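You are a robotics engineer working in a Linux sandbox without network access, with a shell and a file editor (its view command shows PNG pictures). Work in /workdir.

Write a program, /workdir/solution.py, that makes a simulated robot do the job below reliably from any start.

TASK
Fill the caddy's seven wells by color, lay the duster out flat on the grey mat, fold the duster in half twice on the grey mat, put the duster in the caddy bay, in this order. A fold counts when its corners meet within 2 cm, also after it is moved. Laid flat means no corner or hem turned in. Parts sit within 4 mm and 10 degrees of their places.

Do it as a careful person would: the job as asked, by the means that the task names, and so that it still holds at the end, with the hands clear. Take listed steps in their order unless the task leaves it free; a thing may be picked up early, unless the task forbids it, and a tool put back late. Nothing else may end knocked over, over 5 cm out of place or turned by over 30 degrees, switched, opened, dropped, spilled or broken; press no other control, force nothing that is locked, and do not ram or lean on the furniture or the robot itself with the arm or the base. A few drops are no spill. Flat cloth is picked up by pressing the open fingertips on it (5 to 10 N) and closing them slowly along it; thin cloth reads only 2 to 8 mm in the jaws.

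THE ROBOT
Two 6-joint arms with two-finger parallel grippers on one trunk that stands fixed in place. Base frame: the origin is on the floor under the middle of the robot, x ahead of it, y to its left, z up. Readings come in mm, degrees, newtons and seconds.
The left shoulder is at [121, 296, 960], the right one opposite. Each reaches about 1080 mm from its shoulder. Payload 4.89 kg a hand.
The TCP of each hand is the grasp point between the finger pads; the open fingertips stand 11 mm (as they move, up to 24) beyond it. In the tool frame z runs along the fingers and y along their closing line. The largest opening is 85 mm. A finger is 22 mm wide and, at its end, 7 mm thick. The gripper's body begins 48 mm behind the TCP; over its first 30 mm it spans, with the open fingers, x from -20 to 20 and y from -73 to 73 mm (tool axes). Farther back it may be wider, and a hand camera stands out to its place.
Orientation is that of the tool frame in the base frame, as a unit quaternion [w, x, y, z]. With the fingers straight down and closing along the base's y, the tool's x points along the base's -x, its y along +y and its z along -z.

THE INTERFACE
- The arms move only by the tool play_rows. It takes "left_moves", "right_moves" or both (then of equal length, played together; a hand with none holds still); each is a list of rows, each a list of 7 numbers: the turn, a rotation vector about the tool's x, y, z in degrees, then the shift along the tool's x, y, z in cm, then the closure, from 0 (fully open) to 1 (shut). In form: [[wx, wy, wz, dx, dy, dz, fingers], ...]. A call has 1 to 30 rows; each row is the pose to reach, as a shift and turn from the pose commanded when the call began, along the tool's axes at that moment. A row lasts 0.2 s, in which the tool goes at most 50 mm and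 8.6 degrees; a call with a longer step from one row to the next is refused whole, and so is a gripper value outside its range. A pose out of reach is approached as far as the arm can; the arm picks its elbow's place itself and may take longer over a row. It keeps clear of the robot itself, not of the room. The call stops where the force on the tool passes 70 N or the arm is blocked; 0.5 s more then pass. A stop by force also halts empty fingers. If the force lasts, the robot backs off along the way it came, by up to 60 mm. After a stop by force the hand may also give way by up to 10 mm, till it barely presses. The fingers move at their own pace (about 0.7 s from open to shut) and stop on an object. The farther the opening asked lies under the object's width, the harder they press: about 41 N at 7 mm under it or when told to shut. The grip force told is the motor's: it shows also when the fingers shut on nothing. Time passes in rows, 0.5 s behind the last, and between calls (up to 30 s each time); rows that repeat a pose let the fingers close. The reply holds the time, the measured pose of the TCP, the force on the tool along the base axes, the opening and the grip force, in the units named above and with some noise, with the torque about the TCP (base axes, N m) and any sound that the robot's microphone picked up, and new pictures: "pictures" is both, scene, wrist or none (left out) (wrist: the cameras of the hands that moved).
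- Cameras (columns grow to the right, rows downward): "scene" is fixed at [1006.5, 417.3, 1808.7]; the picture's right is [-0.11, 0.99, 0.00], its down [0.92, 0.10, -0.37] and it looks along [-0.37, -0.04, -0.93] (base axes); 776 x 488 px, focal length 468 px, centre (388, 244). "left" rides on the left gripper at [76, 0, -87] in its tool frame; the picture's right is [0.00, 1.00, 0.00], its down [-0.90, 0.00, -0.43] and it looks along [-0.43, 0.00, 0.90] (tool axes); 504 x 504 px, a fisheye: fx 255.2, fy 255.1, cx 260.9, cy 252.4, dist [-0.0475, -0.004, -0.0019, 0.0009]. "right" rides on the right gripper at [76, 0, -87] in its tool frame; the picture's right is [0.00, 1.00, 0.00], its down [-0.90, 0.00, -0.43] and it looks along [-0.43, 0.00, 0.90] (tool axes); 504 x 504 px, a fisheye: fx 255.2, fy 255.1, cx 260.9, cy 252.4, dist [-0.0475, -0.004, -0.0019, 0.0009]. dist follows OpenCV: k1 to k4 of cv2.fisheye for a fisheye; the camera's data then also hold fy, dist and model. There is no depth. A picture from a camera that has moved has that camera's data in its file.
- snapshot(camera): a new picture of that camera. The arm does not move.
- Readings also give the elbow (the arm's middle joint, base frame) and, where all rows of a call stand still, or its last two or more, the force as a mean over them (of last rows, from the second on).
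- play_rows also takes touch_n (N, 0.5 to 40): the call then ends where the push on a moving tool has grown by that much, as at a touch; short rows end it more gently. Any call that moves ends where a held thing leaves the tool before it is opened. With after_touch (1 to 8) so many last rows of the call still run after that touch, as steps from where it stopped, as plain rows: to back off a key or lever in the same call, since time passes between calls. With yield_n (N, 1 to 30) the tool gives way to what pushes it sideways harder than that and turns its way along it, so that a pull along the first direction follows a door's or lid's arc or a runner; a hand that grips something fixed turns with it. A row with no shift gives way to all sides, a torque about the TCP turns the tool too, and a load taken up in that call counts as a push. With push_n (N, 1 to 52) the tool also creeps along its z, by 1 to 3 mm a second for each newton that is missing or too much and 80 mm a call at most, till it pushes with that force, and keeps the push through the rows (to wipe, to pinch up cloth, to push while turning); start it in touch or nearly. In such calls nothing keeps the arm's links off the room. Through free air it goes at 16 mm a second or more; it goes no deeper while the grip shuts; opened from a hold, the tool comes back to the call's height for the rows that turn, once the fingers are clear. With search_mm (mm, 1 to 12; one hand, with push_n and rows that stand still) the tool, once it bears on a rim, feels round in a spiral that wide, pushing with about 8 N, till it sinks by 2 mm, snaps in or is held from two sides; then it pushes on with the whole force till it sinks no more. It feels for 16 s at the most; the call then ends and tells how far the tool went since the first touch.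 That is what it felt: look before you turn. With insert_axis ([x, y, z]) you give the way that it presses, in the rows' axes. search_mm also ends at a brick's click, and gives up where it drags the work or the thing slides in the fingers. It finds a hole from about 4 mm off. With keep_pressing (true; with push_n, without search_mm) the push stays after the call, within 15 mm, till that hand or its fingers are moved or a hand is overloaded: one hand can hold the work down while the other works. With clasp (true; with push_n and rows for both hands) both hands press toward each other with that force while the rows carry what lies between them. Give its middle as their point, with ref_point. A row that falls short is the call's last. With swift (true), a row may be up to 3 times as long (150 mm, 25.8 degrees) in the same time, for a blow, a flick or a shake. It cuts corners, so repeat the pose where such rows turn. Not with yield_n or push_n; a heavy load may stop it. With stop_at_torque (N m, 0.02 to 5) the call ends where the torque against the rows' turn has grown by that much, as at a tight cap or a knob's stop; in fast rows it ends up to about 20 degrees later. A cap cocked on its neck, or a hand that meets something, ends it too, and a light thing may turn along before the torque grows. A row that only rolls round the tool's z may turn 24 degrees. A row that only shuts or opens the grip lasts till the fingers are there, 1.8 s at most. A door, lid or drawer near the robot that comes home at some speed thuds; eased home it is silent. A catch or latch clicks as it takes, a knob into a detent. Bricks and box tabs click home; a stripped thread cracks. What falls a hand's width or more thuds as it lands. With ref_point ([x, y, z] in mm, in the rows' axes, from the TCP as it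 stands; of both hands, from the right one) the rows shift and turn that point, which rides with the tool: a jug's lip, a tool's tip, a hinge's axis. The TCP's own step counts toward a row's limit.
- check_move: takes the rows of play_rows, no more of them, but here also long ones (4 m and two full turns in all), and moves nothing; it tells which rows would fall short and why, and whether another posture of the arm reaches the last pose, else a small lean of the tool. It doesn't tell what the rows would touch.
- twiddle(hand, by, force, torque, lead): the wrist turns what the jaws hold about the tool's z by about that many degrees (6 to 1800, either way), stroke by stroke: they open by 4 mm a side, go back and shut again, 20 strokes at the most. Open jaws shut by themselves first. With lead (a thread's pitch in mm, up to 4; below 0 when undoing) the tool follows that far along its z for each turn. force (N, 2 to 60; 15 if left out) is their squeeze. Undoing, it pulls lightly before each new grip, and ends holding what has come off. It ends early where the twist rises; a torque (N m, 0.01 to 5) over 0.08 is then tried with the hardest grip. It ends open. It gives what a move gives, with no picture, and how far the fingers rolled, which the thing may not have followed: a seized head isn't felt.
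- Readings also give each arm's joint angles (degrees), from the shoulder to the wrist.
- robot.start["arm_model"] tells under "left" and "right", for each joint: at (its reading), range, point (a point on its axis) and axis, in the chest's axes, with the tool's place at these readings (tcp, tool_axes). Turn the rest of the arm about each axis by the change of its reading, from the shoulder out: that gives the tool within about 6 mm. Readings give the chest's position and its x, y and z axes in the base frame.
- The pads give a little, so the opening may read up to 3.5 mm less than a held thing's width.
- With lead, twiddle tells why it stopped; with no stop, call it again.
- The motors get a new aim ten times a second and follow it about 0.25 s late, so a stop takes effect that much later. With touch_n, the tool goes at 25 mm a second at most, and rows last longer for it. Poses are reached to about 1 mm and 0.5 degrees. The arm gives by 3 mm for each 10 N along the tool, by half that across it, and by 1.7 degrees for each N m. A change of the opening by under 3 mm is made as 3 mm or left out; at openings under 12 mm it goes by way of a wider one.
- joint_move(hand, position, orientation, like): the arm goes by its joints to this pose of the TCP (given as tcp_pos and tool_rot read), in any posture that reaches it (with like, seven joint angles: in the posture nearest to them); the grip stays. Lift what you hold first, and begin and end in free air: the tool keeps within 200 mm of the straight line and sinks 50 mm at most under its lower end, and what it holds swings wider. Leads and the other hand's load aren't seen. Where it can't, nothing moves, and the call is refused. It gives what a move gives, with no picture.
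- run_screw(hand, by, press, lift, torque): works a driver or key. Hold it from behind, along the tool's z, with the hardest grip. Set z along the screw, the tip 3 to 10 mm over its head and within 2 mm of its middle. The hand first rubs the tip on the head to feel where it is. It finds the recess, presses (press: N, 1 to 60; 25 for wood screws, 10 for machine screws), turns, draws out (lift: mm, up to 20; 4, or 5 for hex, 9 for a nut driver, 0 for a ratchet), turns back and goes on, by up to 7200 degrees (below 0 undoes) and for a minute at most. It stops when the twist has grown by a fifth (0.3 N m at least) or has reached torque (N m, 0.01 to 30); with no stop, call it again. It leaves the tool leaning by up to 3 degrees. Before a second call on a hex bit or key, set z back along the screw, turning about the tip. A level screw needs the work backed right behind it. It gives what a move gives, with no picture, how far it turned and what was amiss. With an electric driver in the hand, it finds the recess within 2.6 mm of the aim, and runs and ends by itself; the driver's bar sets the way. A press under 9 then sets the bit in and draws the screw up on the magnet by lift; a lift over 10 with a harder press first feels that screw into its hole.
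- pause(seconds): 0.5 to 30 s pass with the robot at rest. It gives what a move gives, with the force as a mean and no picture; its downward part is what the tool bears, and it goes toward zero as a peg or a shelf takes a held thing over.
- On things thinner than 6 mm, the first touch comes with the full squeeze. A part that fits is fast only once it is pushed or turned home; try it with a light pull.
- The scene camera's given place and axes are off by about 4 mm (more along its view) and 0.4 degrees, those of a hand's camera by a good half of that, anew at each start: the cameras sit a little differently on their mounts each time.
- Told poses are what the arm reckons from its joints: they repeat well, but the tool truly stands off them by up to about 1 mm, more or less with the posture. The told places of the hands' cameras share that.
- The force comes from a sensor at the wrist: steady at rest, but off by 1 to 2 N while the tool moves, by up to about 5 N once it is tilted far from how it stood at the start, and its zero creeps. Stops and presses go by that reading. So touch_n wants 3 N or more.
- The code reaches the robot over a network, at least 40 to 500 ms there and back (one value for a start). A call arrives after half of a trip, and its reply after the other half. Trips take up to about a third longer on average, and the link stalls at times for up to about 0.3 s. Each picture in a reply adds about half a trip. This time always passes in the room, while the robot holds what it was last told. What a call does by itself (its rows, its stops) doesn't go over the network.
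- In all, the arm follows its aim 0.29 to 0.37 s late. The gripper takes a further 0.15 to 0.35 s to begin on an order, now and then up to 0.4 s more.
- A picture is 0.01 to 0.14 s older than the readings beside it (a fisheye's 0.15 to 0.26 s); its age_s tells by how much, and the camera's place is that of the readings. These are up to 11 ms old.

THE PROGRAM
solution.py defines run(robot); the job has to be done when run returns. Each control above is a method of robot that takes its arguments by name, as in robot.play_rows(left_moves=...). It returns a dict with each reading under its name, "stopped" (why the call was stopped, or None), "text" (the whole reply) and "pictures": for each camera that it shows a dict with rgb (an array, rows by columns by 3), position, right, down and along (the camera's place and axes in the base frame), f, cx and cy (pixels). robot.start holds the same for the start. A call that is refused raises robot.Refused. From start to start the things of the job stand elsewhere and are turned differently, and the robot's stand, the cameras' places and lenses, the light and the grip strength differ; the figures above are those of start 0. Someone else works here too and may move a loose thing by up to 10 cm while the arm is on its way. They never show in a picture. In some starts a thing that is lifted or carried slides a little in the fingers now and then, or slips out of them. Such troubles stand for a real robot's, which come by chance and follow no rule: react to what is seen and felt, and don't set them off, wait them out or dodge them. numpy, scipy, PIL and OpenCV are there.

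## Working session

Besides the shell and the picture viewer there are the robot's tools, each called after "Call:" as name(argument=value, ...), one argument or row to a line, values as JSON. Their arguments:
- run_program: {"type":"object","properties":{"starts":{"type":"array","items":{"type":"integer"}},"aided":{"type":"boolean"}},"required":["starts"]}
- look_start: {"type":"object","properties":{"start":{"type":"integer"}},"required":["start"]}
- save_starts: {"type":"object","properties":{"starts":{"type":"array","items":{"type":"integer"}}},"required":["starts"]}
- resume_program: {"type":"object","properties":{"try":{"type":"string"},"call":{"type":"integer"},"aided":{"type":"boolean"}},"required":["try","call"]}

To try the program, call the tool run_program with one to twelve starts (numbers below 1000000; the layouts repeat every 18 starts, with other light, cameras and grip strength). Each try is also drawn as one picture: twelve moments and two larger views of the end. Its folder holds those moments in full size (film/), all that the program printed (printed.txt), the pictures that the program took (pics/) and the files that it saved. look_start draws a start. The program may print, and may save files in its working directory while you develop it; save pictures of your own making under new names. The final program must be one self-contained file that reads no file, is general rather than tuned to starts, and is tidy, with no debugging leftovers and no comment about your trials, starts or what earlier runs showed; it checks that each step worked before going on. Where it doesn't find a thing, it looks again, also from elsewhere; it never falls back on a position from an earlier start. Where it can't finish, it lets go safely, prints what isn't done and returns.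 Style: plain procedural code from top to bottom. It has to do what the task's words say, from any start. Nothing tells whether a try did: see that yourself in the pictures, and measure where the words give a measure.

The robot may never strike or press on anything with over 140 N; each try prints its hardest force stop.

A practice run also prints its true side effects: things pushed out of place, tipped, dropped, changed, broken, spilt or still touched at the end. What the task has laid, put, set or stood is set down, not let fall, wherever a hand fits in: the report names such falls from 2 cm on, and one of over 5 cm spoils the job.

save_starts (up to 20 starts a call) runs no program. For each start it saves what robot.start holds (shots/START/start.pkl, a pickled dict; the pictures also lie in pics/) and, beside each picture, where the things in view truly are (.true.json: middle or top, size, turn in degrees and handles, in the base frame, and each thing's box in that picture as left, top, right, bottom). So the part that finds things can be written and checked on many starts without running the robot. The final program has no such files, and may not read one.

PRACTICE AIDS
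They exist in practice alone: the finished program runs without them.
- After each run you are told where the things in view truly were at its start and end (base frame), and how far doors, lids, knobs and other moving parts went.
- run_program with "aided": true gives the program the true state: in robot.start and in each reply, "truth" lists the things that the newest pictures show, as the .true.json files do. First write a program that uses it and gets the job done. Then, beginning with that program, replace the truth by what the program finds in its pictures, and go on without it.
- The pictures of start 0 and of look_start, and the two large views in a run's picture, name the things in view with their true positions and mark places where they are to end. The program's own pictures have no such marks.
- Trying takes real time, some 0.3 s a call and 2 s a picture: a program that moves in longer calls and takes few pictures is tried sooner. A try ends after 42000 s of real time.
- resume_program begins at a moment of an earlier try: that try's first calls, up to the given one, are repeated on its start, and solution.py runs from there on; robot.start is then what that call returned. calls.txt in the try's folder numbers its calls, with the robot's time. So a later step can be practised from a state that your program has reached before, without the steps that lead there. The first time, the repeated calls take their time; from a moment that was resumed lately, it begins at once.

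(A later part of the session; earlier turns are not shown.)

```bash
cd /workdir/dev; ls; wc -l core.py kin.py see.py parts.py cloth.py bench.py dbg.py states.py job.py; cat job.py; cat mv.sh
```

```text
aid.py
bench.py
cloth.py
cn.py
core.py
dbg.py
ds.pkl
ds.py
e.py
e1.py
e10.py
e11.py
e12.py
e13.py
e14.py
e15.py
e16.py
e17.py
e18.py
e19.py
e2.py
e3.py
e4.py
e5.py
e6.py
e7.py
e8.py
e9.py
ed.py
ed1.py
edge.py
job.py
kin.py
last.py
lays.pkl
lc.sh
lib.py
ls.sh
main.py
mk.sh
mkstates.py
mv.sh
old
old_cloth_1.txt
old_cloth_10.txt
old_cloth_11.txt
old_cloth_12.txt
old_cloth_13.txt
old_cloth_2.txt
old_cloth_3.txt
old_cloth_4.txt
old_cloth_5.txt
old_cloth_6.txt
old_cloth_7.txt
old_cloth_8.txt
old_cloth_9.txt
old_edge_1.txt
parts.py
pv.py
rr.sh
sc.py
see.py
show.py
st.py
states.py
sv.py
t1.py
t10.py
t11.py
t12.py
t13.py
t14.py
t15.py
t16.py
t17.py
t18.py
t19.py
t2.py
t20.py
t21.py
t22.py
t23.py
t24.py
t25.py
t25b.py
t26.py
t27.py
t28.py
t29.py
t3.py
t30.py
t31.py
t32.py
t33.py
t34.py
t35.py
t36.py
t37.py
t38.py
t39.py
t3b.py
t3c.py
t4.py
t40.py
t41.py
t42.py
t43.py
t44.py
t45.py
t46.py
t47.py
t48.py
t49.py
t5.py
t50.py
t51.py
t52.py
t53.py
t54.py
t55.py
t6.py
t7.py
t8.py
t9.py
t_det.py
util.py
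v.py
wr.py
wv.py
zv.py
  156 core.py
   95 kin.py
  131 see.py
  425 parts.py
  834 cloth.py
   46 bench.py
   55 dbg.py
    1 states.py
   60 job.py
 1803 total


def stowed(slack):
    """Whether the duster lies folded in the bay."""
    ring = in_bay()
    dbg_cloth('stowed') #DBG
    return ring is not None and corners_apart(ring, 135.0, WELL_FLOOR + 5.0) < 22.0 and lies_folded(ring, SIDE / 2, slack)


def fold_and_stow(slack):
    """Takes the doubled duster on to the bay, step by step, as long as it lies well folded. Tells whether it is stowed."""
    S['flaps'] = [PIN]
    for _ in range(6):
        ring = survey()
        long_side = SIDE if share(ring) > 0.37 else SIDE / 2
        if share(ring) > 0.6 or ring[:, 0].mean() > MAT_HALF[0]:
            return False
        ring = measured(ring, MAT_TOP + 3.0 * SIDE / long_side)
        if ring is None or not lies_folded(ring, long_side, slack) or long_side == SIDE and not fold_again(ring):
            return False
        if long_side < SIDE:
            corners_apart(ring, -135.0, MAT_TOP + 5.0)
            sight_caddy(S['lead'])
            stow(ring)
            if over_caddy(fingertips(S['lead'])[:2]) and stowed(slack):
                return True
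    return False


def put_duster_away():
    """Lays the duster flat, folds it twice and stows it; where a step doesn't come out right, begins again."""
    for again in itertools.count():
        fold_once(lay_flat(again > 0))
        if fold_and_stow(17.0):
            log('#DONE') #DBG
            if V.get('forever'): continue #DBG
            return


def run(robot):
    begin(robot)
    V.update(@V@) #DBG
    try:
        find_bench()
        other = HANDS[S['lead'] == 'left']
        park(other)
        move(other, (None, None, 0.0, 5))
        true_up(other, look(other))
        true_up(S['lead'], look_from(S['lead'], S['caddy'][0], 1000.0, 0.0))
        if V.get('wells', 1): #DBG
            fill_wells(S['lead'])
        log('WELLS'); dbg_parts() #DBG
        true_bench(S['lead'])
        put_duster_away()
    except Trouble as trouble:
        print('Not done:', trouble)
        log('TROUBLE', trouble) #DBG
    for hand in HANDS + HANDS:
        park(hand)
    log('END', time.time() - T0) #DBG
# mv.sh exp.py 'k=v,...' : build with variant
cd /workdir/dev; sed "s/@V@/$2/" $1 > e.py; sh mk.sh bench.py dbg.py states.py e.py
```

```bash
cd /workdir/dev; sed -n 1,520p cloth.py
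```

```text
# ---------------------------------------------------------------- seeing the duster

SIDE = 298.0                               # of the flat duster
EDGE = -260.0                              # of the bench, from the mat's middle
OVERHANG = 17.0                            # lets the fingers take the duster by its faces
PIN = 24.5                                 # from a fold to the finger that holds the cloth down beside it
CLOSE_LOOK = 915.0                         # height of a hand's camera with its fingers just clear of the parts
NEAREST_PINCH = 385.0                      # to a shoulder: a folded arm doesn't press evenly


def yellowness(rgb):
    return np.nan_to_num((rgb[..., :2].min(-1) - rgb[..., 2]) / (rgb[..., :2].max(-1) + 20.0))


def disc(radius):
    return cv2.getStructuringElement(cv2.MORPH_ELLIPSE, (2 * radius + 1, 2 * radius + 1))


def duster_outline(pic, z=MAT_TOP + 2.0, second=None):
    """Points 1 mm apart round the largest strongly yellow patch of the bench, counter-clockwise; None if there is none.
    A second picture fills in what is out of the first one's view."""
    grid = plan_grid((130.0, 10.0), (560.0, 330.0), 1.0)
    plan = colours(pic, grid, z)
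    yellow = cv2.GaussianBlur(yellowness(np.where(np.isnan(plan), colours(second, grid, z), plan) if second else plan), (0, 0), 1.0)
    if np.sum(yellow > 0.36) < 1500:
        return None
    level = np.percentile(yellow[yellow > 0.36], 75)
    core = cv2.morphologyEx(np.uint8(yellow > 0.66 * level), cv2.MORPH_OPEN, disc(2))
    mask = cv2.morphologyEx(cv2.dilate(core, disc(4)) & (yellow > 0.42 * level), cv2.MORPH_CLOSE, disc(2))
    rings = cv2.findContours(mask, cv2.RETR_EXTERNAL, cv2.CHAIN_APPROX_NONE)[0]
    if not rings:
        return None
    column, row = max(rings, key=cv2.contourArea)[::-1, 0].T
    ring = ndimage.gaussian_filter1d(grid[row, column], 1.5, axis=0, mode='wrap')
    run = np.cumsum(dist(ring, np.roll(ring, 1, 0)))
    return np.column_stack([np.interp(np.arange(run[-1]), run, c, period=run[-1]) for c in ring.T])


def share(ring):
    """How much of the flat duster an outline covers."""
    return cv2.contourArea(np.float32(ring)) / SIDE ** 2


def cross(a, b):
    return a[..., 0] * b[..., 1] - a[..., 1] * b[..., 0]


def stretch(ring, first, last):
    return np.roll(ring, -first, 0)[:(last - first) % len(ring) + 1]


def line_through(points):
    along, spot = cv2.fitLine(np.float32(points), cv2.DIST_HUBER, 1.0, 0.01, 0.01).reshape(2, 2).astype(float)
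    return spot, along * np.sign(along @ (points[-1] - points[0]) + 1e-9)


def meeting(a, b):
    return a[0] + a[1] * cross(b[0] - a[0], b[1]) / (cross(a[1], b[1]) + 1e-9)


def four_corners(ring):
    """Where the four sides of a roughly square-cornered outline meet, counter-clockwise."""
    marks = np.sort(cv2.convexHull(np.float32(ring[::4]), returnPoints=False)[:, 0]) * 4
    hull = ring[marks]
    spans = cross(hull[None, :, None] - hull[:, None, None], hull[None, None, :] - hull[:, None, None])
    i, j = np.unravel_index((spans.max(2) - spans.min(2)).argmax(), spans.shape[:2])
    marks = np.sort(marks[[i, spans[i, j].argmin(), j, spans[i, j].argmax()]])
    sides = [stretch(ring, a, b) for a, b in zip(marks, np.roll(marks, -1))]
    lines = [line_through(side[len(side) // 12:len(side) - len(side) // 12]) for side in sides]
    return np.array([meeting(lines[k - 1], lines[k]) for k in range(4)])


def side_lengths(ring):
    quad = four_corners(ring)
    return dist(quad, np.roll(quad, -1, 0))


def likely_corners(ring):
    """Points of an outline that may be corners of the cloth: how unlike one each is, its index, and the directions of its two hems."""
    onward, back = (np.roll(ring, -step, 0) - ring for step in (30, -30))
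    angle = np.degrees(np.arctan2(cross(onward, back), np.sum(onward * back, 1))) % 360.0
    found = []
    for k in np.flatnonzero((ndimage.minimum_filter1d(angle, 61, mode='wrap') == angle) & (angle < 135.0)):
        hems = stretch(ring, k + 10, k + 70), stretch(ring, k - 70, k - 10)[::-1]
        lines = [line_through(hem) for hem in hems]
        bent = sum(abs(cross(hem - spot, along)).max() for hem, (spot, along) in zip(hems, lines))
        skew = abs(wrap(bearing(lines[1][1]) - bearing(lines[0][1]) - 90.0))
        found.append((min(bent / 5.0, 2.0) + skew / 15.0 + min(dist(meeting(*lines), ring[k]) / 15.0, 1.5), k, lines[0][1], lines[1][1]))
    return found


def hem_at(pic, spot, outward, reach=30.0):
    """Where the yellow ends on a line through `spot`."""
    grid = plan_grid(spot, (reach, 8.0), 0.5, bearing(outward))
    profile = yellowness(colours(pic, grid, MAT_TOP + 1.0)).mean(0)
    return grid[16, np.convolve(profile, [-1, -1, -1, -1, 0, 1, 1, 1, 1], 'valid').argmax() + 4]


def hem_inside(pic, corner, along, inward, z):
    """How far inside a corner of the folded duster another layer ends, whose hem shows as a thin dark line near the direction `along`."""
    onward, offset = np.meshgrid(np.arange(8.0, 48.0), np.arange(0.0, 50.0, 0.5), indexing='ij')
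    lines = []
    for slant in np.arange(-0.3, 0.31, 0.04):
        places = corner + onward[..., None] * along + (offset + slant * (onward - 8.0))[..., None] * inward
        darkness = ndimage.gaussian_filter(tone(colours(pic, places, z)[..., :2].mean(2)), 2.0, order=(0, 2))
        lines.append(np.percentile(np.nan_to_num(darkness), 35, axis=0))
    lines = np.max(lines, axis=0)
    return offset[0, (lines > 0.0035) & (lines == ndimage.maximum_filter1d(lines, 17)) & (offset[0] < 45.0)].max(initial=0.0)


def survey():
    """The duster's outline with both hands drawn back; a hand's camera looks at what the scene camera misses."""
    for hand in HANDS + HANDS:
        park(hand)
    scene = snap('scene')
    ring, spots = duster_outline(scene), np.array([(0.0, -60.0), (300.0, -60.0), (0.0, 160.0), (300.0, 160.0), (-200.0, -150.0)])
    dbg_cloth('survey') #DBG
    if ring is not None:
        half = np.array(scene['rgb'].shape[1::-1]) / 2
        cut = ring[(abs(project(scene, np.insert(ring, 2, MAT_TOP, 1)) - half) > half - 3.0).any(1)]
        if not len(cut) and share(ring) > 0.08:
            return ring
        spots = [(cut if len(cut) else ring).mean(0) - [0.0, 30.0], *spots]
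    for spot in spots:
        ring = duster_outline(scene, second=without_hand(look_from(S['lead'], spot, 1100.0, 0.0)))
        park(S['lead'])
        log('# second look') #DBG
        if ring is not None and share(ring) > 0.08:
            return ring
    raise Trouble('the duster is not to be seen')


def view_over(centre, yaw, height):
    """A picture from above, taken along `yaw`, which makes it truest across that line."""
    hand, aside = S['lead'], 0.4 * (height - CLOSE_LOOK)
    views = [(at(centre + side * aside * heading(a), height) - rot(a, 8.0) @ LENS, rot(a, 8.0))
             for side, rot in ((-1.0, reach_rot), (1.0, tool_rot)) for a in (yaw, yaw + 180.0)]
    views = [view for view in views if margin(hand, *view) > 0.0]
    if views:
        travel(hand, *views[0], 0.0)
    return without_hand(look(hand) if views else look_from(hand, centre, height, 0.0))


# ---------------------------------------------------------------- planning for one or both hands

def tip_pose(tip, R, opening=0.0):
    """The TCP's place with the fingertips over `tip` and their lowest edge at its height."""
    return tip - finger_length(opening) * R[:, 2] + 11.0 * abs(R[2, 0]) * UP


def arm_gap(poses):
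    """The least gap between the two arms, taken as chains of balls."""
    chains = []
    for hand, (p, R) in poses.items():
        base, elbow, fore, neck, wrist, _ = posture(hand, p, R)[2]
        side, flange = neck - fore, p - 110.0 * R[:, 2]
        links = [(base + side, elbow + side, 70.0), (elbow, fore, 50.0), (neck, wrist, 50.0), (wrist, flange, 50.0), (flange, p, 30.0), (flange, p + R @ LENS, 30.0)]
        chains.append(np.concatenate([np.linspace([*a, radius], [*b, radius], 12) for a, b, radius in links]))
    a, b = chains[0][:, None], chains[-1]
    return np.min(np.linalg.norm(a[..., :3] - b[:, :3], axis=2) - a[..., 3] - b[:, 3]) if len(chains) > 1 else np.inf


def reaching(hand, tip, R, opening=0.0):
    """TCP and rotation that bring the fingertips to `tip`, swung outward as far as the reach asks for, and that swing
    (degrees; infinite if none does). Near the bench both fingertips stay at one height."""
    height, outward = tip[2] - MAT_TOP, np.cross(at(tip - shoulder(hand), 0.0), UP)
    pivots = [R[:, 1] * np.sign(R[:, 1] @ outward + 1e-9)] * int(height < 20.0) + [outward] * int(height > 10.0)
    for axis, swing in itertools.product(pivots, range(0, 58, 3)):
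        Q = turn(axis, swing) @ R
        if min(margin(hand, tip_pose(tip + rise * UP, Q), Q) for rise in (0.0, 70.0 * (height < 20.0))) > 6.0:
            return tip_pose(tip, Q, opening), Q, swing
    return tip_pose(tip, R, opening), R, np.inf


def splayed(tip, yaw, other):
    """The tool's rotation along `yaw`, leaning away from the other hand's fingertips where they are close."""
    return tool_rot(yaw, np.clip((240.0 - dist(tip, other)) / 5.0, 0.0, 22.0) * np.sign(heading(yaw) @ (other - tip)[:2]))


def plan_ways(ways):
    """Fingertip places and rotations along each hand's way, a list of places and closing directions that begins with the pinch;
    None if the arms can't go there."""
    choices = []
    for (hand, way), other in zip(ways.items(), reversed(ways.values())):
        choices.append([])
        for side in (90.0, -90.0):
            track = [(tip, splayed(tip, closing + side, near)) for (tip, closing), (near, _) in zip(way, other)]
            poses = [reaching(hand, *stop) for stop in track]
            swings, rolls = np.array([(swing, posture(hand, p, R)[1]) for p, R, swing in poses]).T
            if swings.max() < np.inf and np.all(abs(np.diff(rolls)) < 150.0) and dist(way[0][0], shoulder(hand)) > NEAREST_PINCH:
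                above = poses[0][0] + 70.0 * UP, poses[0][1]
                choices[-1].append((swings.max() + 2 * swings[0] + abs(rolls).max() / 10, track, [above] + [stop[:2] for stop in poses]))
    for combination in sorted(itertools.product(*choices), key=lambda c: sum(choice[0] for choice in c)):
        if all(arm_gap(dict(zip(ways, poses))) > 12.0 for poses in zip(*[choice[2] for choice in combination])):
            return dict(zip(ways, [choice[1] for choice in combination]))
    return None


def bar_ways(grips, route):
    """Ways for two hands that hold the ends of a line of cloth. `grips` gives each hand's pinch as place and closing direction,
    `route` the line's middle, height, bearing from the left hand to the right, and length."""
    ways = {}
    for hand, sign in zip(HANDS, (-0.5, 0.5)):
        xy, closing = grips[hand]
        ways[hand] = [(at(xy, MAT_TOP), closing)]
        across = 90.0 * round(wrap(closing - route[0][2]) / 90.0)
        ways[hand] += [(at(middle + sign * length * heading(yaw), MAT_TOP + z), yaw + across) for middle, z, yaw, length in route]
    return ways


def swung(grips, height, start, yaw):
    """A route that lifts a line of cloth to this height and takes it, turning, to a new place."""
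    line = grips['right'][0] - grips['left'][0]
    middle, length = (grips['right'][0] + grips['left'][0]) / 2, np.linalg.norm(line)
    turning = wrap(yaw - bearing(line))
    steps = [(0.0, 60.0), (0.25, height), (0.5, height), (0.75, height), (1.0, height)]
    return [(middle + t * (start - middle), z, bearing(line) + t * turning, length) for t, z in steps]


# ---------------------------------------------------------------- handling cloth

def together(*legs, speed=150.0, **options):
    """Moves hands in step. Each leg gives, by hand, (place, rotation, opening) and the least number of rows."""
    now = {hand: (*pose(hand), S['opening'][hand]) for stops, _ in legs for hand in stops}
    tracks = {hand: [] for hand in now}
    for stops, rows in legs:
        for hand, old in now.items():
            now[hand] = p, R, _ = [a if b is None else b for a, b in zip(old, (*stops.get(hand, ()), None, None, None))]
            rows = max(rows, np.linalg.norm(p - old[0]) / (0.2 * speed), np.degrees(Rotation.from_matrix(old[1].T @ R).magnitude()) / 8.0)
        for hand in now:
            tracks[hand].append((*now[hand], np.ceil(rows)))
    return play({hand: sample(hand, track, speed) for hand, track in tracks.items()}, **options)


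def shifted(hands, shift):
    return {hand: (pose(hand)[0] + shift,) for hand in hands}


def opened(hands, opening):
    return {hand: (None, None, opening) for hand in hands}


def has_cloth(hands):
    return all(0.8 < width(hand) < 18.0 for hand in hands)


def press(grips, opening, push=7.5, floor=MAT_TOP):
    """Sets the open fingertips on the cloth, at a place and with a rotation for each hand."""
    over = lambda z: {hand: (tip_pose(at(xy, floor + z), R, opening), R, opening) for hand, (xy, R) in grips.items()}
    together((over(22.0), 2), (over(7.0), 3))
    together((opened(grips, opening), 7), push_n=push)


def gather(hands, push=7.5):
    """Closes the pressed fingers slowly along the cloth and eases off."""
    if not together((opened(hands, 0.0), 9), ({}, 2), push_n=push) and 'force' not in (S['now']['stopped'] or ''):
        log('  GATHER CUT', S['now']['text'][:400].replace('\n', ' '), [S['now'][h + '_joint angles'] for h in hands]) #DBG
        together((opened(hands, 0.0), 1), ({}, 3), push_n=push)
    log('  gathered', [(round(force(hand)[2], 1), width(hand)) for hand in hands], S['now']['stopped'] or '') #DBG
    together((shifted(hands, 6.0 * UP), 2), ({}, 2))
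    return has_cloth(hands)


def follow(tracks, first, last=None, speed=130.0):
    """Takes the held cloth along a part of the planned tracks, keeping each hand as far off its track as it is now.
    Tells whether the cloth is still in the fingers."""
    off = {hand: track[first - 1][1].T @ at(fingertips(hand) - track[first - 1][0], 0.0) for hand, track in tracks.items()}
    legs = [({hand: reaching(hand, tip + at(R @ off[hand], 0.0), R)[:2] for hand, (tip, R) in zip(tracks, stops)}, 1) for stops in zip(*tracks.values())]
    arrived = together(*legs[first:last], speed=speed)
    if not arrived: log('LOST', [width(hand) for hand in HANDS]) #DBG
    return has_cloth(tracks) and (arrived or together(legs[first:last][-1], speed=speed) or has_cloth(tracks))


def fingertips(hand):
    p, R = pose(hand)
    return p + finger_length(S['opening'][hand]) * R[:, 2]


def hands_apart():
    return dist(fingertips('left'), fingertips('right'))


def rise_clear(hands):
    """Lifts the empty hands off the bench, drawing the right one aside where the arms would meet."""
    together((shifted(hands, 26.0 * UP), 3))
    (p, R), left = pose('right'), pose('left')
    if arm_gap({'left': left, 'right': (p + 70.0 * UP, R)}) < 25.0:
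        aside = [p + at(120.0 * heading(yaw), 15.0) for yaw in range(0, 360, 30)]
        move('right', (max(aside, key=lambda q: min(arm_gap({'left': left, 'right': (q, R)}), 3.0 * margin('right', q, R))), R))
    together((shifted(hands, 35.0 * UP), 2))


def let_go(hands, opening=30.0):
    """Lays down whatever still hangs from the hands, opens and rises."""
    laden = [hand for hand in hands if S['opening'][hand] == 0.0 and has_cloth([hand]) and fingertips(hand)[2] > MAT_TOP + 50.0]
    if len(laden) == 1:
        hand, tip = laden[0], fingertips(laden[0])
        park(HANDS[hand == 'left'])
        goals = [reaching(hand, at([20.0, -20.0] + 150.0 * heading(yaw), MAT_TOP + 20.0), pose(hand)[1]) for yaw in range(0, 360, 30)]
        move(hand, max(goals, key=lambda goal: dist(goal[0], tip) - goal[2])[:2], speed=130.0)
    elif laden:
        together((shifted(laden, (MAT_TOP + 25.0 - min(fingertips(hand)[2] for hand in laden)) * UP), 1), speed=130.0)
    hands = laden or hands
    together((opened(hands, opening), 3), ({}, 2))
    rise_clear(hands)


def iron(strokes, length=85.0, floor=MAT_TOP):
    """Holds the cloth down with one fingertip while the other slides outward over it, turning out what is turned in.
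    `strokes` gives, by hand, the place that is held, the outward direction and the tool's rotation."""
    spread = lambda opening, z: {hand: (tip_pose(at(held + opening / 2 * outward, z[hand]), R, opening), R, opening) for hand, (held, outward, R) in strokes.items()}
    together((spread(14.0, dict.fromkeys(strokes, floor + 35.0)), 2))
    press({hand: (held + 7.0 * outward, R) for hand, (held, outward, R) in strokes.items()}, 14.0, 6.0, floor)
    level = {hand: fingertips(hand)[2] - 11.0 * abs(R[2, 0]) for hand, (_, _, R) in strokes.items()}
    together(*[(spread(opening, level), 1) for opening in np.linspace(18.0, length, int(length / 5))], ({}, 2), push_n=6.0)
    log('  ironed', [(force(h).round().tolist(), width(h)) for h in strokes], S['now']['stopped'] or '') #DBG
    together((shifted(strokes, 8.0 * UP), 2), (shifted(strokes, 40.0 * UP), 1))


def level_spot(xy, R, opening, inward):
    """The nearest place inward where both fingertips stand on one side of the mat's edge."""
    for spot in xy + np.arange(0.0, 45.0, 3.0)[:, None] * inward:
        first, second = ((abs(spot + side * (opening / 2 + 3.0) * R[:2, 1]) < MAT_HALF).all() for side in (-1.0, 1.0))
        if first == second:
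            return spot
    return xy


def arrive(poses):
    """Brings the hands to their poses one after the other; where the arms would meet on the way, in the other order."""
    for first in (S['lead'], *HANDS):
        order = sorted(poses, key=lambda hand: hand != first)
        if all(travel(hand, *poses[hand]) for hand in order):
            return True
        for hand in order[::-1] + order:
            park(hand)
    return False


def hover(tracks, opening):
    """Brings the hands over the pinches that their tracks begin with."""
    rotation = {hand: reaching(hand, *track[0])[1] for hand, track in tracks.items()}
    return arrive({hand: (tip_pose(tracks[hand][0][0] + 70.0 * UP, R), R, opening) for hand, R in rotation.items()})


def pinch_corners(tracks, corners, opening):
    """Looks at each corner from close above, corrects the aim by what it sees, and pinches."""
    if not hover(tracks, 85.0):
        return False
    grips = {}
    for hand, (corner, inward) in corners.items():
        ring, R = duster_outline(look(hand)), reaching(hand, *tracks[hand][0])[1]
        near = [] if ring is None else ring[dist(ring, corner) < 28.0]
        if len(near) < 20:
            return False
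        seen = near[np.argmin(near @ inward)]
        log('  corner', hand, corner, seen - corner) #DBG
        grips[hand] = level_spot(tracks[hand][0][0][:2] + seen - corner, R, opening, inward), R
    press(grips, opening)
    return gather(list(grips))


# ---------------------------------------------------------------- laying the duster flat

def room_to_pinch(xy):
    """Whether the open fingers find the bench here, clear of the caddy."""
    return not over_caddy(xy, 45.0) and xy[1] > EDGE + 22.0


def tip_grips(ring, toward):
    """Pinches at the likely corners of an outline, those farthest along `toward` first: the corner with its inward direction,
    and the pinch's place with its closing direction."""
    grips = []
    for _, k, onward, back in sorted(likely_corners(ring), key=lambda c: c[0] - ring[c[1]] @ toward):
        for hem, across in itertools.permutations(sorted((onward, back), key=lambda along: -along @ toward)):
            grips.append(((ring[k], unit(onward + back)), (ring[k] + 31.0 * hem + 13.0 * across, bearing(hem))))
    return [grip for grip in grips if room_to_pinch(grip[1][0])]


def drag_by_corner(grips, goal, ahead, stops):
    """Takes the duster by the first corner that the hand reaches and gets hold of, and draws it along `ahead` to the goal.
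    `stops` are places on the way, as their distances before the goal and their heights."""
    hand, missed = S['lead'], []
    for (held, (xy, closing)), turning in itertools.product(grips, (1.0, 0.5, 0.0)):
        trailing = closing + turning * wrap(bearing(-ahead) - bearing(held[1]))
        way = [(at(xy, MAT_TOP), closing), (at(xy + 25.0 * ahead, MAT_TOP + 60.0), closing)]
        way += [(at(goal - short * ahead, MAT_TOP + z), trailing) for short, z in (*stops, (30.0, 65.0), (-5.0, 35.0), (0.0, 18.0))]
        tracks = len(missed) < 3 and closing not in missed and plan_ways({hand: way})
        if tracks:
            log('drag', held[0], round(closing), stops[0]) #DBG
            pinched = pinch_corners(tracks, {hand: held}, 45.0)
            if pinched:
                follow(tracks, 1)
            let_go([hand], 45.0)
            if pinched:
                return
            missed.append(closing)


def drag_onto_mat(ring):
    """Draws the duster low across the mat by one corner, which opens it out behind."""
    goal = np.array([-140.0, -10.0])
    ahead = unit(goal - ring.mean(0))
    drag_by_corner(tip_grips(ring, ahead / 40.0), goal, ahead, [(0.65 * dist(ring, goal).min(), 70.0)])


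def lift_from_bay(ring):
    """Takes the duster back to the mat by a pinch near its last fold."""
    hand, bay = S['lead'], on_caddy(BAY)
    spot = bay + [np.clip(ring[abs(ring[:, 1] - bay[1]) < 10.0, 0].max() - bay[0] - 40.0, 0.0, 40.0), 0.0]
    stops = ((spot, 6.0, 0.0), (spot, 60.0, 0.0), (bay - [30.0, 0.0], 290.0, 0.0), ((260.0, -170.0), 290.0, 45.0),
             ((40.0, -190.0), 250.0, 90.0), ((30.0, -130.0), 150.0, 90.0), ((20.0, 30.0), 80.0, 90.0), ((20.0, 70.0), 20.0, 90.0))
    tracks = plan_ways({hand: [(at(xy, MAT_TOP + z), closing) for xy, z, closing in stops]})
    log('# lift', bool(tracks)) #DBG
    if tracks and hover(tracks, 43.0):
        press({hand: (spot, reaching(hand, *tracks[hand][0])[1])}, 43.0, floor=WELL_FLOOR + 4.0)
        if gather([hand]):
            follow(tracks, 1)
        let_go([hand], 45.0)


def lay_frame():
    """The bearing from the left hand to the right at which both reach well, and the place for the flat duster."""
    return (-80.0, np.array([14.0, -30.0])) if S['oblique'] else (0.0, np.array([0.0, -42.0]))


def plan_lay(grips, side, span, reach, height):
    """Tracks that hang the duster between the hands, stretch it to `span` and lay it down on the mat to one side,
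    with the hands ending `reach` beyond the mat's middle; and the way that it is drawn."""
    yaw, centre = lay_frame()
    ahead = heading(yaw + 90.0 * side)
    end = centre + reach * ahead
    route = swung(grips, height, end - (height - 20.0) * ahead, yaw)
    stops = (height - 20.0, height), (height - 45.0, height - 50.0), (80.0, 80.0), (10.0, 25.0), (0.0, 12.0)
    route += [(end - back * ahead, z, route[-1][2], span) for back, z in stops]
    return all(room_to_pinch(xy) for xy, _ in grips.values()) and plan_ways(bar_ways(grips, route)), ahead


def hang_and_lay(tracks, held, opening):
    """Pinches two corners, hangs the duster taut between them and lays it down; tells whether it is still held."""
    if not (pinch_corners(tracks, held, opening) and follow(tracks, 1, 6)):
        return False
    together(({hand: reaching(hand, *track[6])[:2] for hand, track in tracks.items()}, 8), touch_n=6.0)
    log('  taut', hands_apart().round(), width('left'), width('right')) #DBG
    for k in range(6, len(tracks['left'])):
        (left, _), (right, _) = stops = [tracks[hand][k] for hand in HANDS]
        tips = (left + right) / 2 + np.outer([-0.5, 0.5], hands_apart() * unit(right - left))
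        for hand, (_, R), tip, other in zip(HANDS, stops, tips, tips[::-1]):
            tracks[hand][k] = tip, splayed(tip, bearing(R[:, 1]) - 90.0, other)
    return has_cloth(HANDS) and follow(tracks, 7)


def open_out(ring):
    """Opens a bunched duster. Hung from any point, its lowest one is a corner; hung from that, the opposite corner is lowest.
    Stretched between those two, it falls into a triangle, whose short sides are hems."""
    ahead, toward = heading(-15.0), heading(-15.0) / 100.0
    for _ in range(3):
        drag_by_corner(tip_grips(ring, toward), np.array([255.0, -130.0]), ahead, [(360.0, 250.0), (380.0, 425.0), (365.0, 370.0)])
        ring, toward = survey(), -ahead / 10.0
        log('# rope', round(np.ptp(ring @ ahead))) #DBG
        if np.ptp(ring @ ahead) > 335.0:
            break
    for ends in itertools.product(tip_grips(ring, -ahead / 10.0)[:4], tip_grips(ring, ahead / 10.0)[:4]):
        held, grips = ({hand: end[k] for hand, end in zip(HANDS, ends)} for k in (0, 1))
        tracks, _ = plan_lay(grips, -1, 375.0, 85.0, 240.0)
        if tracks:
            log('# stretch') #DBG
            hang_and_lay(tracks, held, 45.0)
            let_go(HANDS, 45.0)
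            break
    ring = survey()
    lay_by_hem(ring, likely_corners(ring))


def lay_hem_down(tracks, ahead):
    """Lets the held hem go, tips it forward and irons it out at both corners."""
    ends, S['ironed'] = {hand: fingertips(hand)[:2] for hand in HANDS}, ahead
    together(({hand: (pose(hand)[0] + at(18.0 * ahead, -5.0), None, 40.0) for hand in HANDS}, 5),
             (shifted(HANDS, at(28.0 * ahead, -5.0)), 3), (shifted(HANDS, at(28.0 * ahead, 35.0)), 2))
    rotation = {hand: reaching(hand, at(ends[hand] + 20.0 * ahead, MAT_TOP), tracks[hand][-1][1])[1] for hand in HANDS}
    for back in (55.0, 25.0):
        iron({hand: (ends[hand] - back * ahead, ahead, rotation[hand]) for hand in HANDS})
    rise_clear(HANDS)
    for hand in HANDS:
        park(hand, 35.0 * (S['oblique'] and hand == 'left'))


def hem_flaw(ring, a, b):
    """How unlike one whole hem the outline is between two corners. A short one must have a notch, where a pleat ends."""
    chord, hem = ring[b[1]] - ring[a[1]], stretch(ring, a[1], b[1])
    slack, aside = SIDE - np.linalg.norm(chord), cross(hem - hem[0], unit(chord))
    hull = cv2.convexHull(np.float32([*hem, hem.mean(0) + 200.0 * heading(bearing(chord) + 90.0)]))
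    notch = max(cv2.pointPolygonTest(hull, tuple(point), True) for point in hem[::3])
    return a[0] + b[0] + max(slack / np.interp(notch, [4.0, 9.0], [20.0, 100.0]), -slack / 4.0 - 2.0) + aside.max() / 20.0 + 9.0 * (slack > 175.0)


def hem_grip(corner, along, other):
    """Place and closing direction of a pinch across the hem that leaves a corner by `along`.
    It is farther along at a narrow corner, and at one that is off the bench."""
    inward = heading(bearing(along) + 90.0 * np.sign(cross(along, other)))
    narrow = np.clip((other @ along - 0.35) / 0.35, 0.0, 1.0)
    spots = corner + np.arange(16.0 + 30.0 * narrow, 70.0, 4.0)[:, None] * along + (30.0 - 9.0 * narrow) * inward
    return next(filter(room_to_pinch, spots), spots[0]), bearing(inward)


def lay_by_hem(ring, corners, worst=14.0):
    """Hangs the duster from the two likeliest ends of a hem and lays it on the mat; False if no such hem is in reach.
    Where it can be, it is flipped: drawn over itself, so that the held hem comes to lie on top and can be ironed out."""
    hems = [(hem_flaw(ring, a, b), a, b) for a, b in itertools.permutations(corners, 2)]
    unflipped = 2.5 if share(ring) < 0.75 else worst
    choices = [(flaw + unflipped * (not flipped), a, b, flipped) for flaw, a, b in hems if flaw < worst for flipped in (True, False)]
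    for _, a, b, flipped in sorted(choices, key=lambda choice: choice[0]):
        order = 1 if (ring[b[1]] - ring[a[1]]) @ heading(lay_frame()[0]) > 0.0 else -1
        ends = dict(zip(HANDS, [(ring[a[1]], a[2], a[3]), (ring[b[1]], b[3], b[2])][::order]))
        tracks, ahead = plan_lay({hand: hem_grip(*end) for hand, end in ends.items()}, order if flipped else -order, SIDE - 36.0, SIDE / 2 - 55.0, 290.0)
        if tracks:
            log('lay', round(_, 1), ring[a[1]].round(), ring[b[1]].round(), ahead.round(), flipped) #DBG
            if hang_and_lay(tracks, {hand: (corner, unit(along + other)) for hand, (corner, along, other) in ends.items()}, 40.0) and flipped and hands_apart() > 225.0:
```

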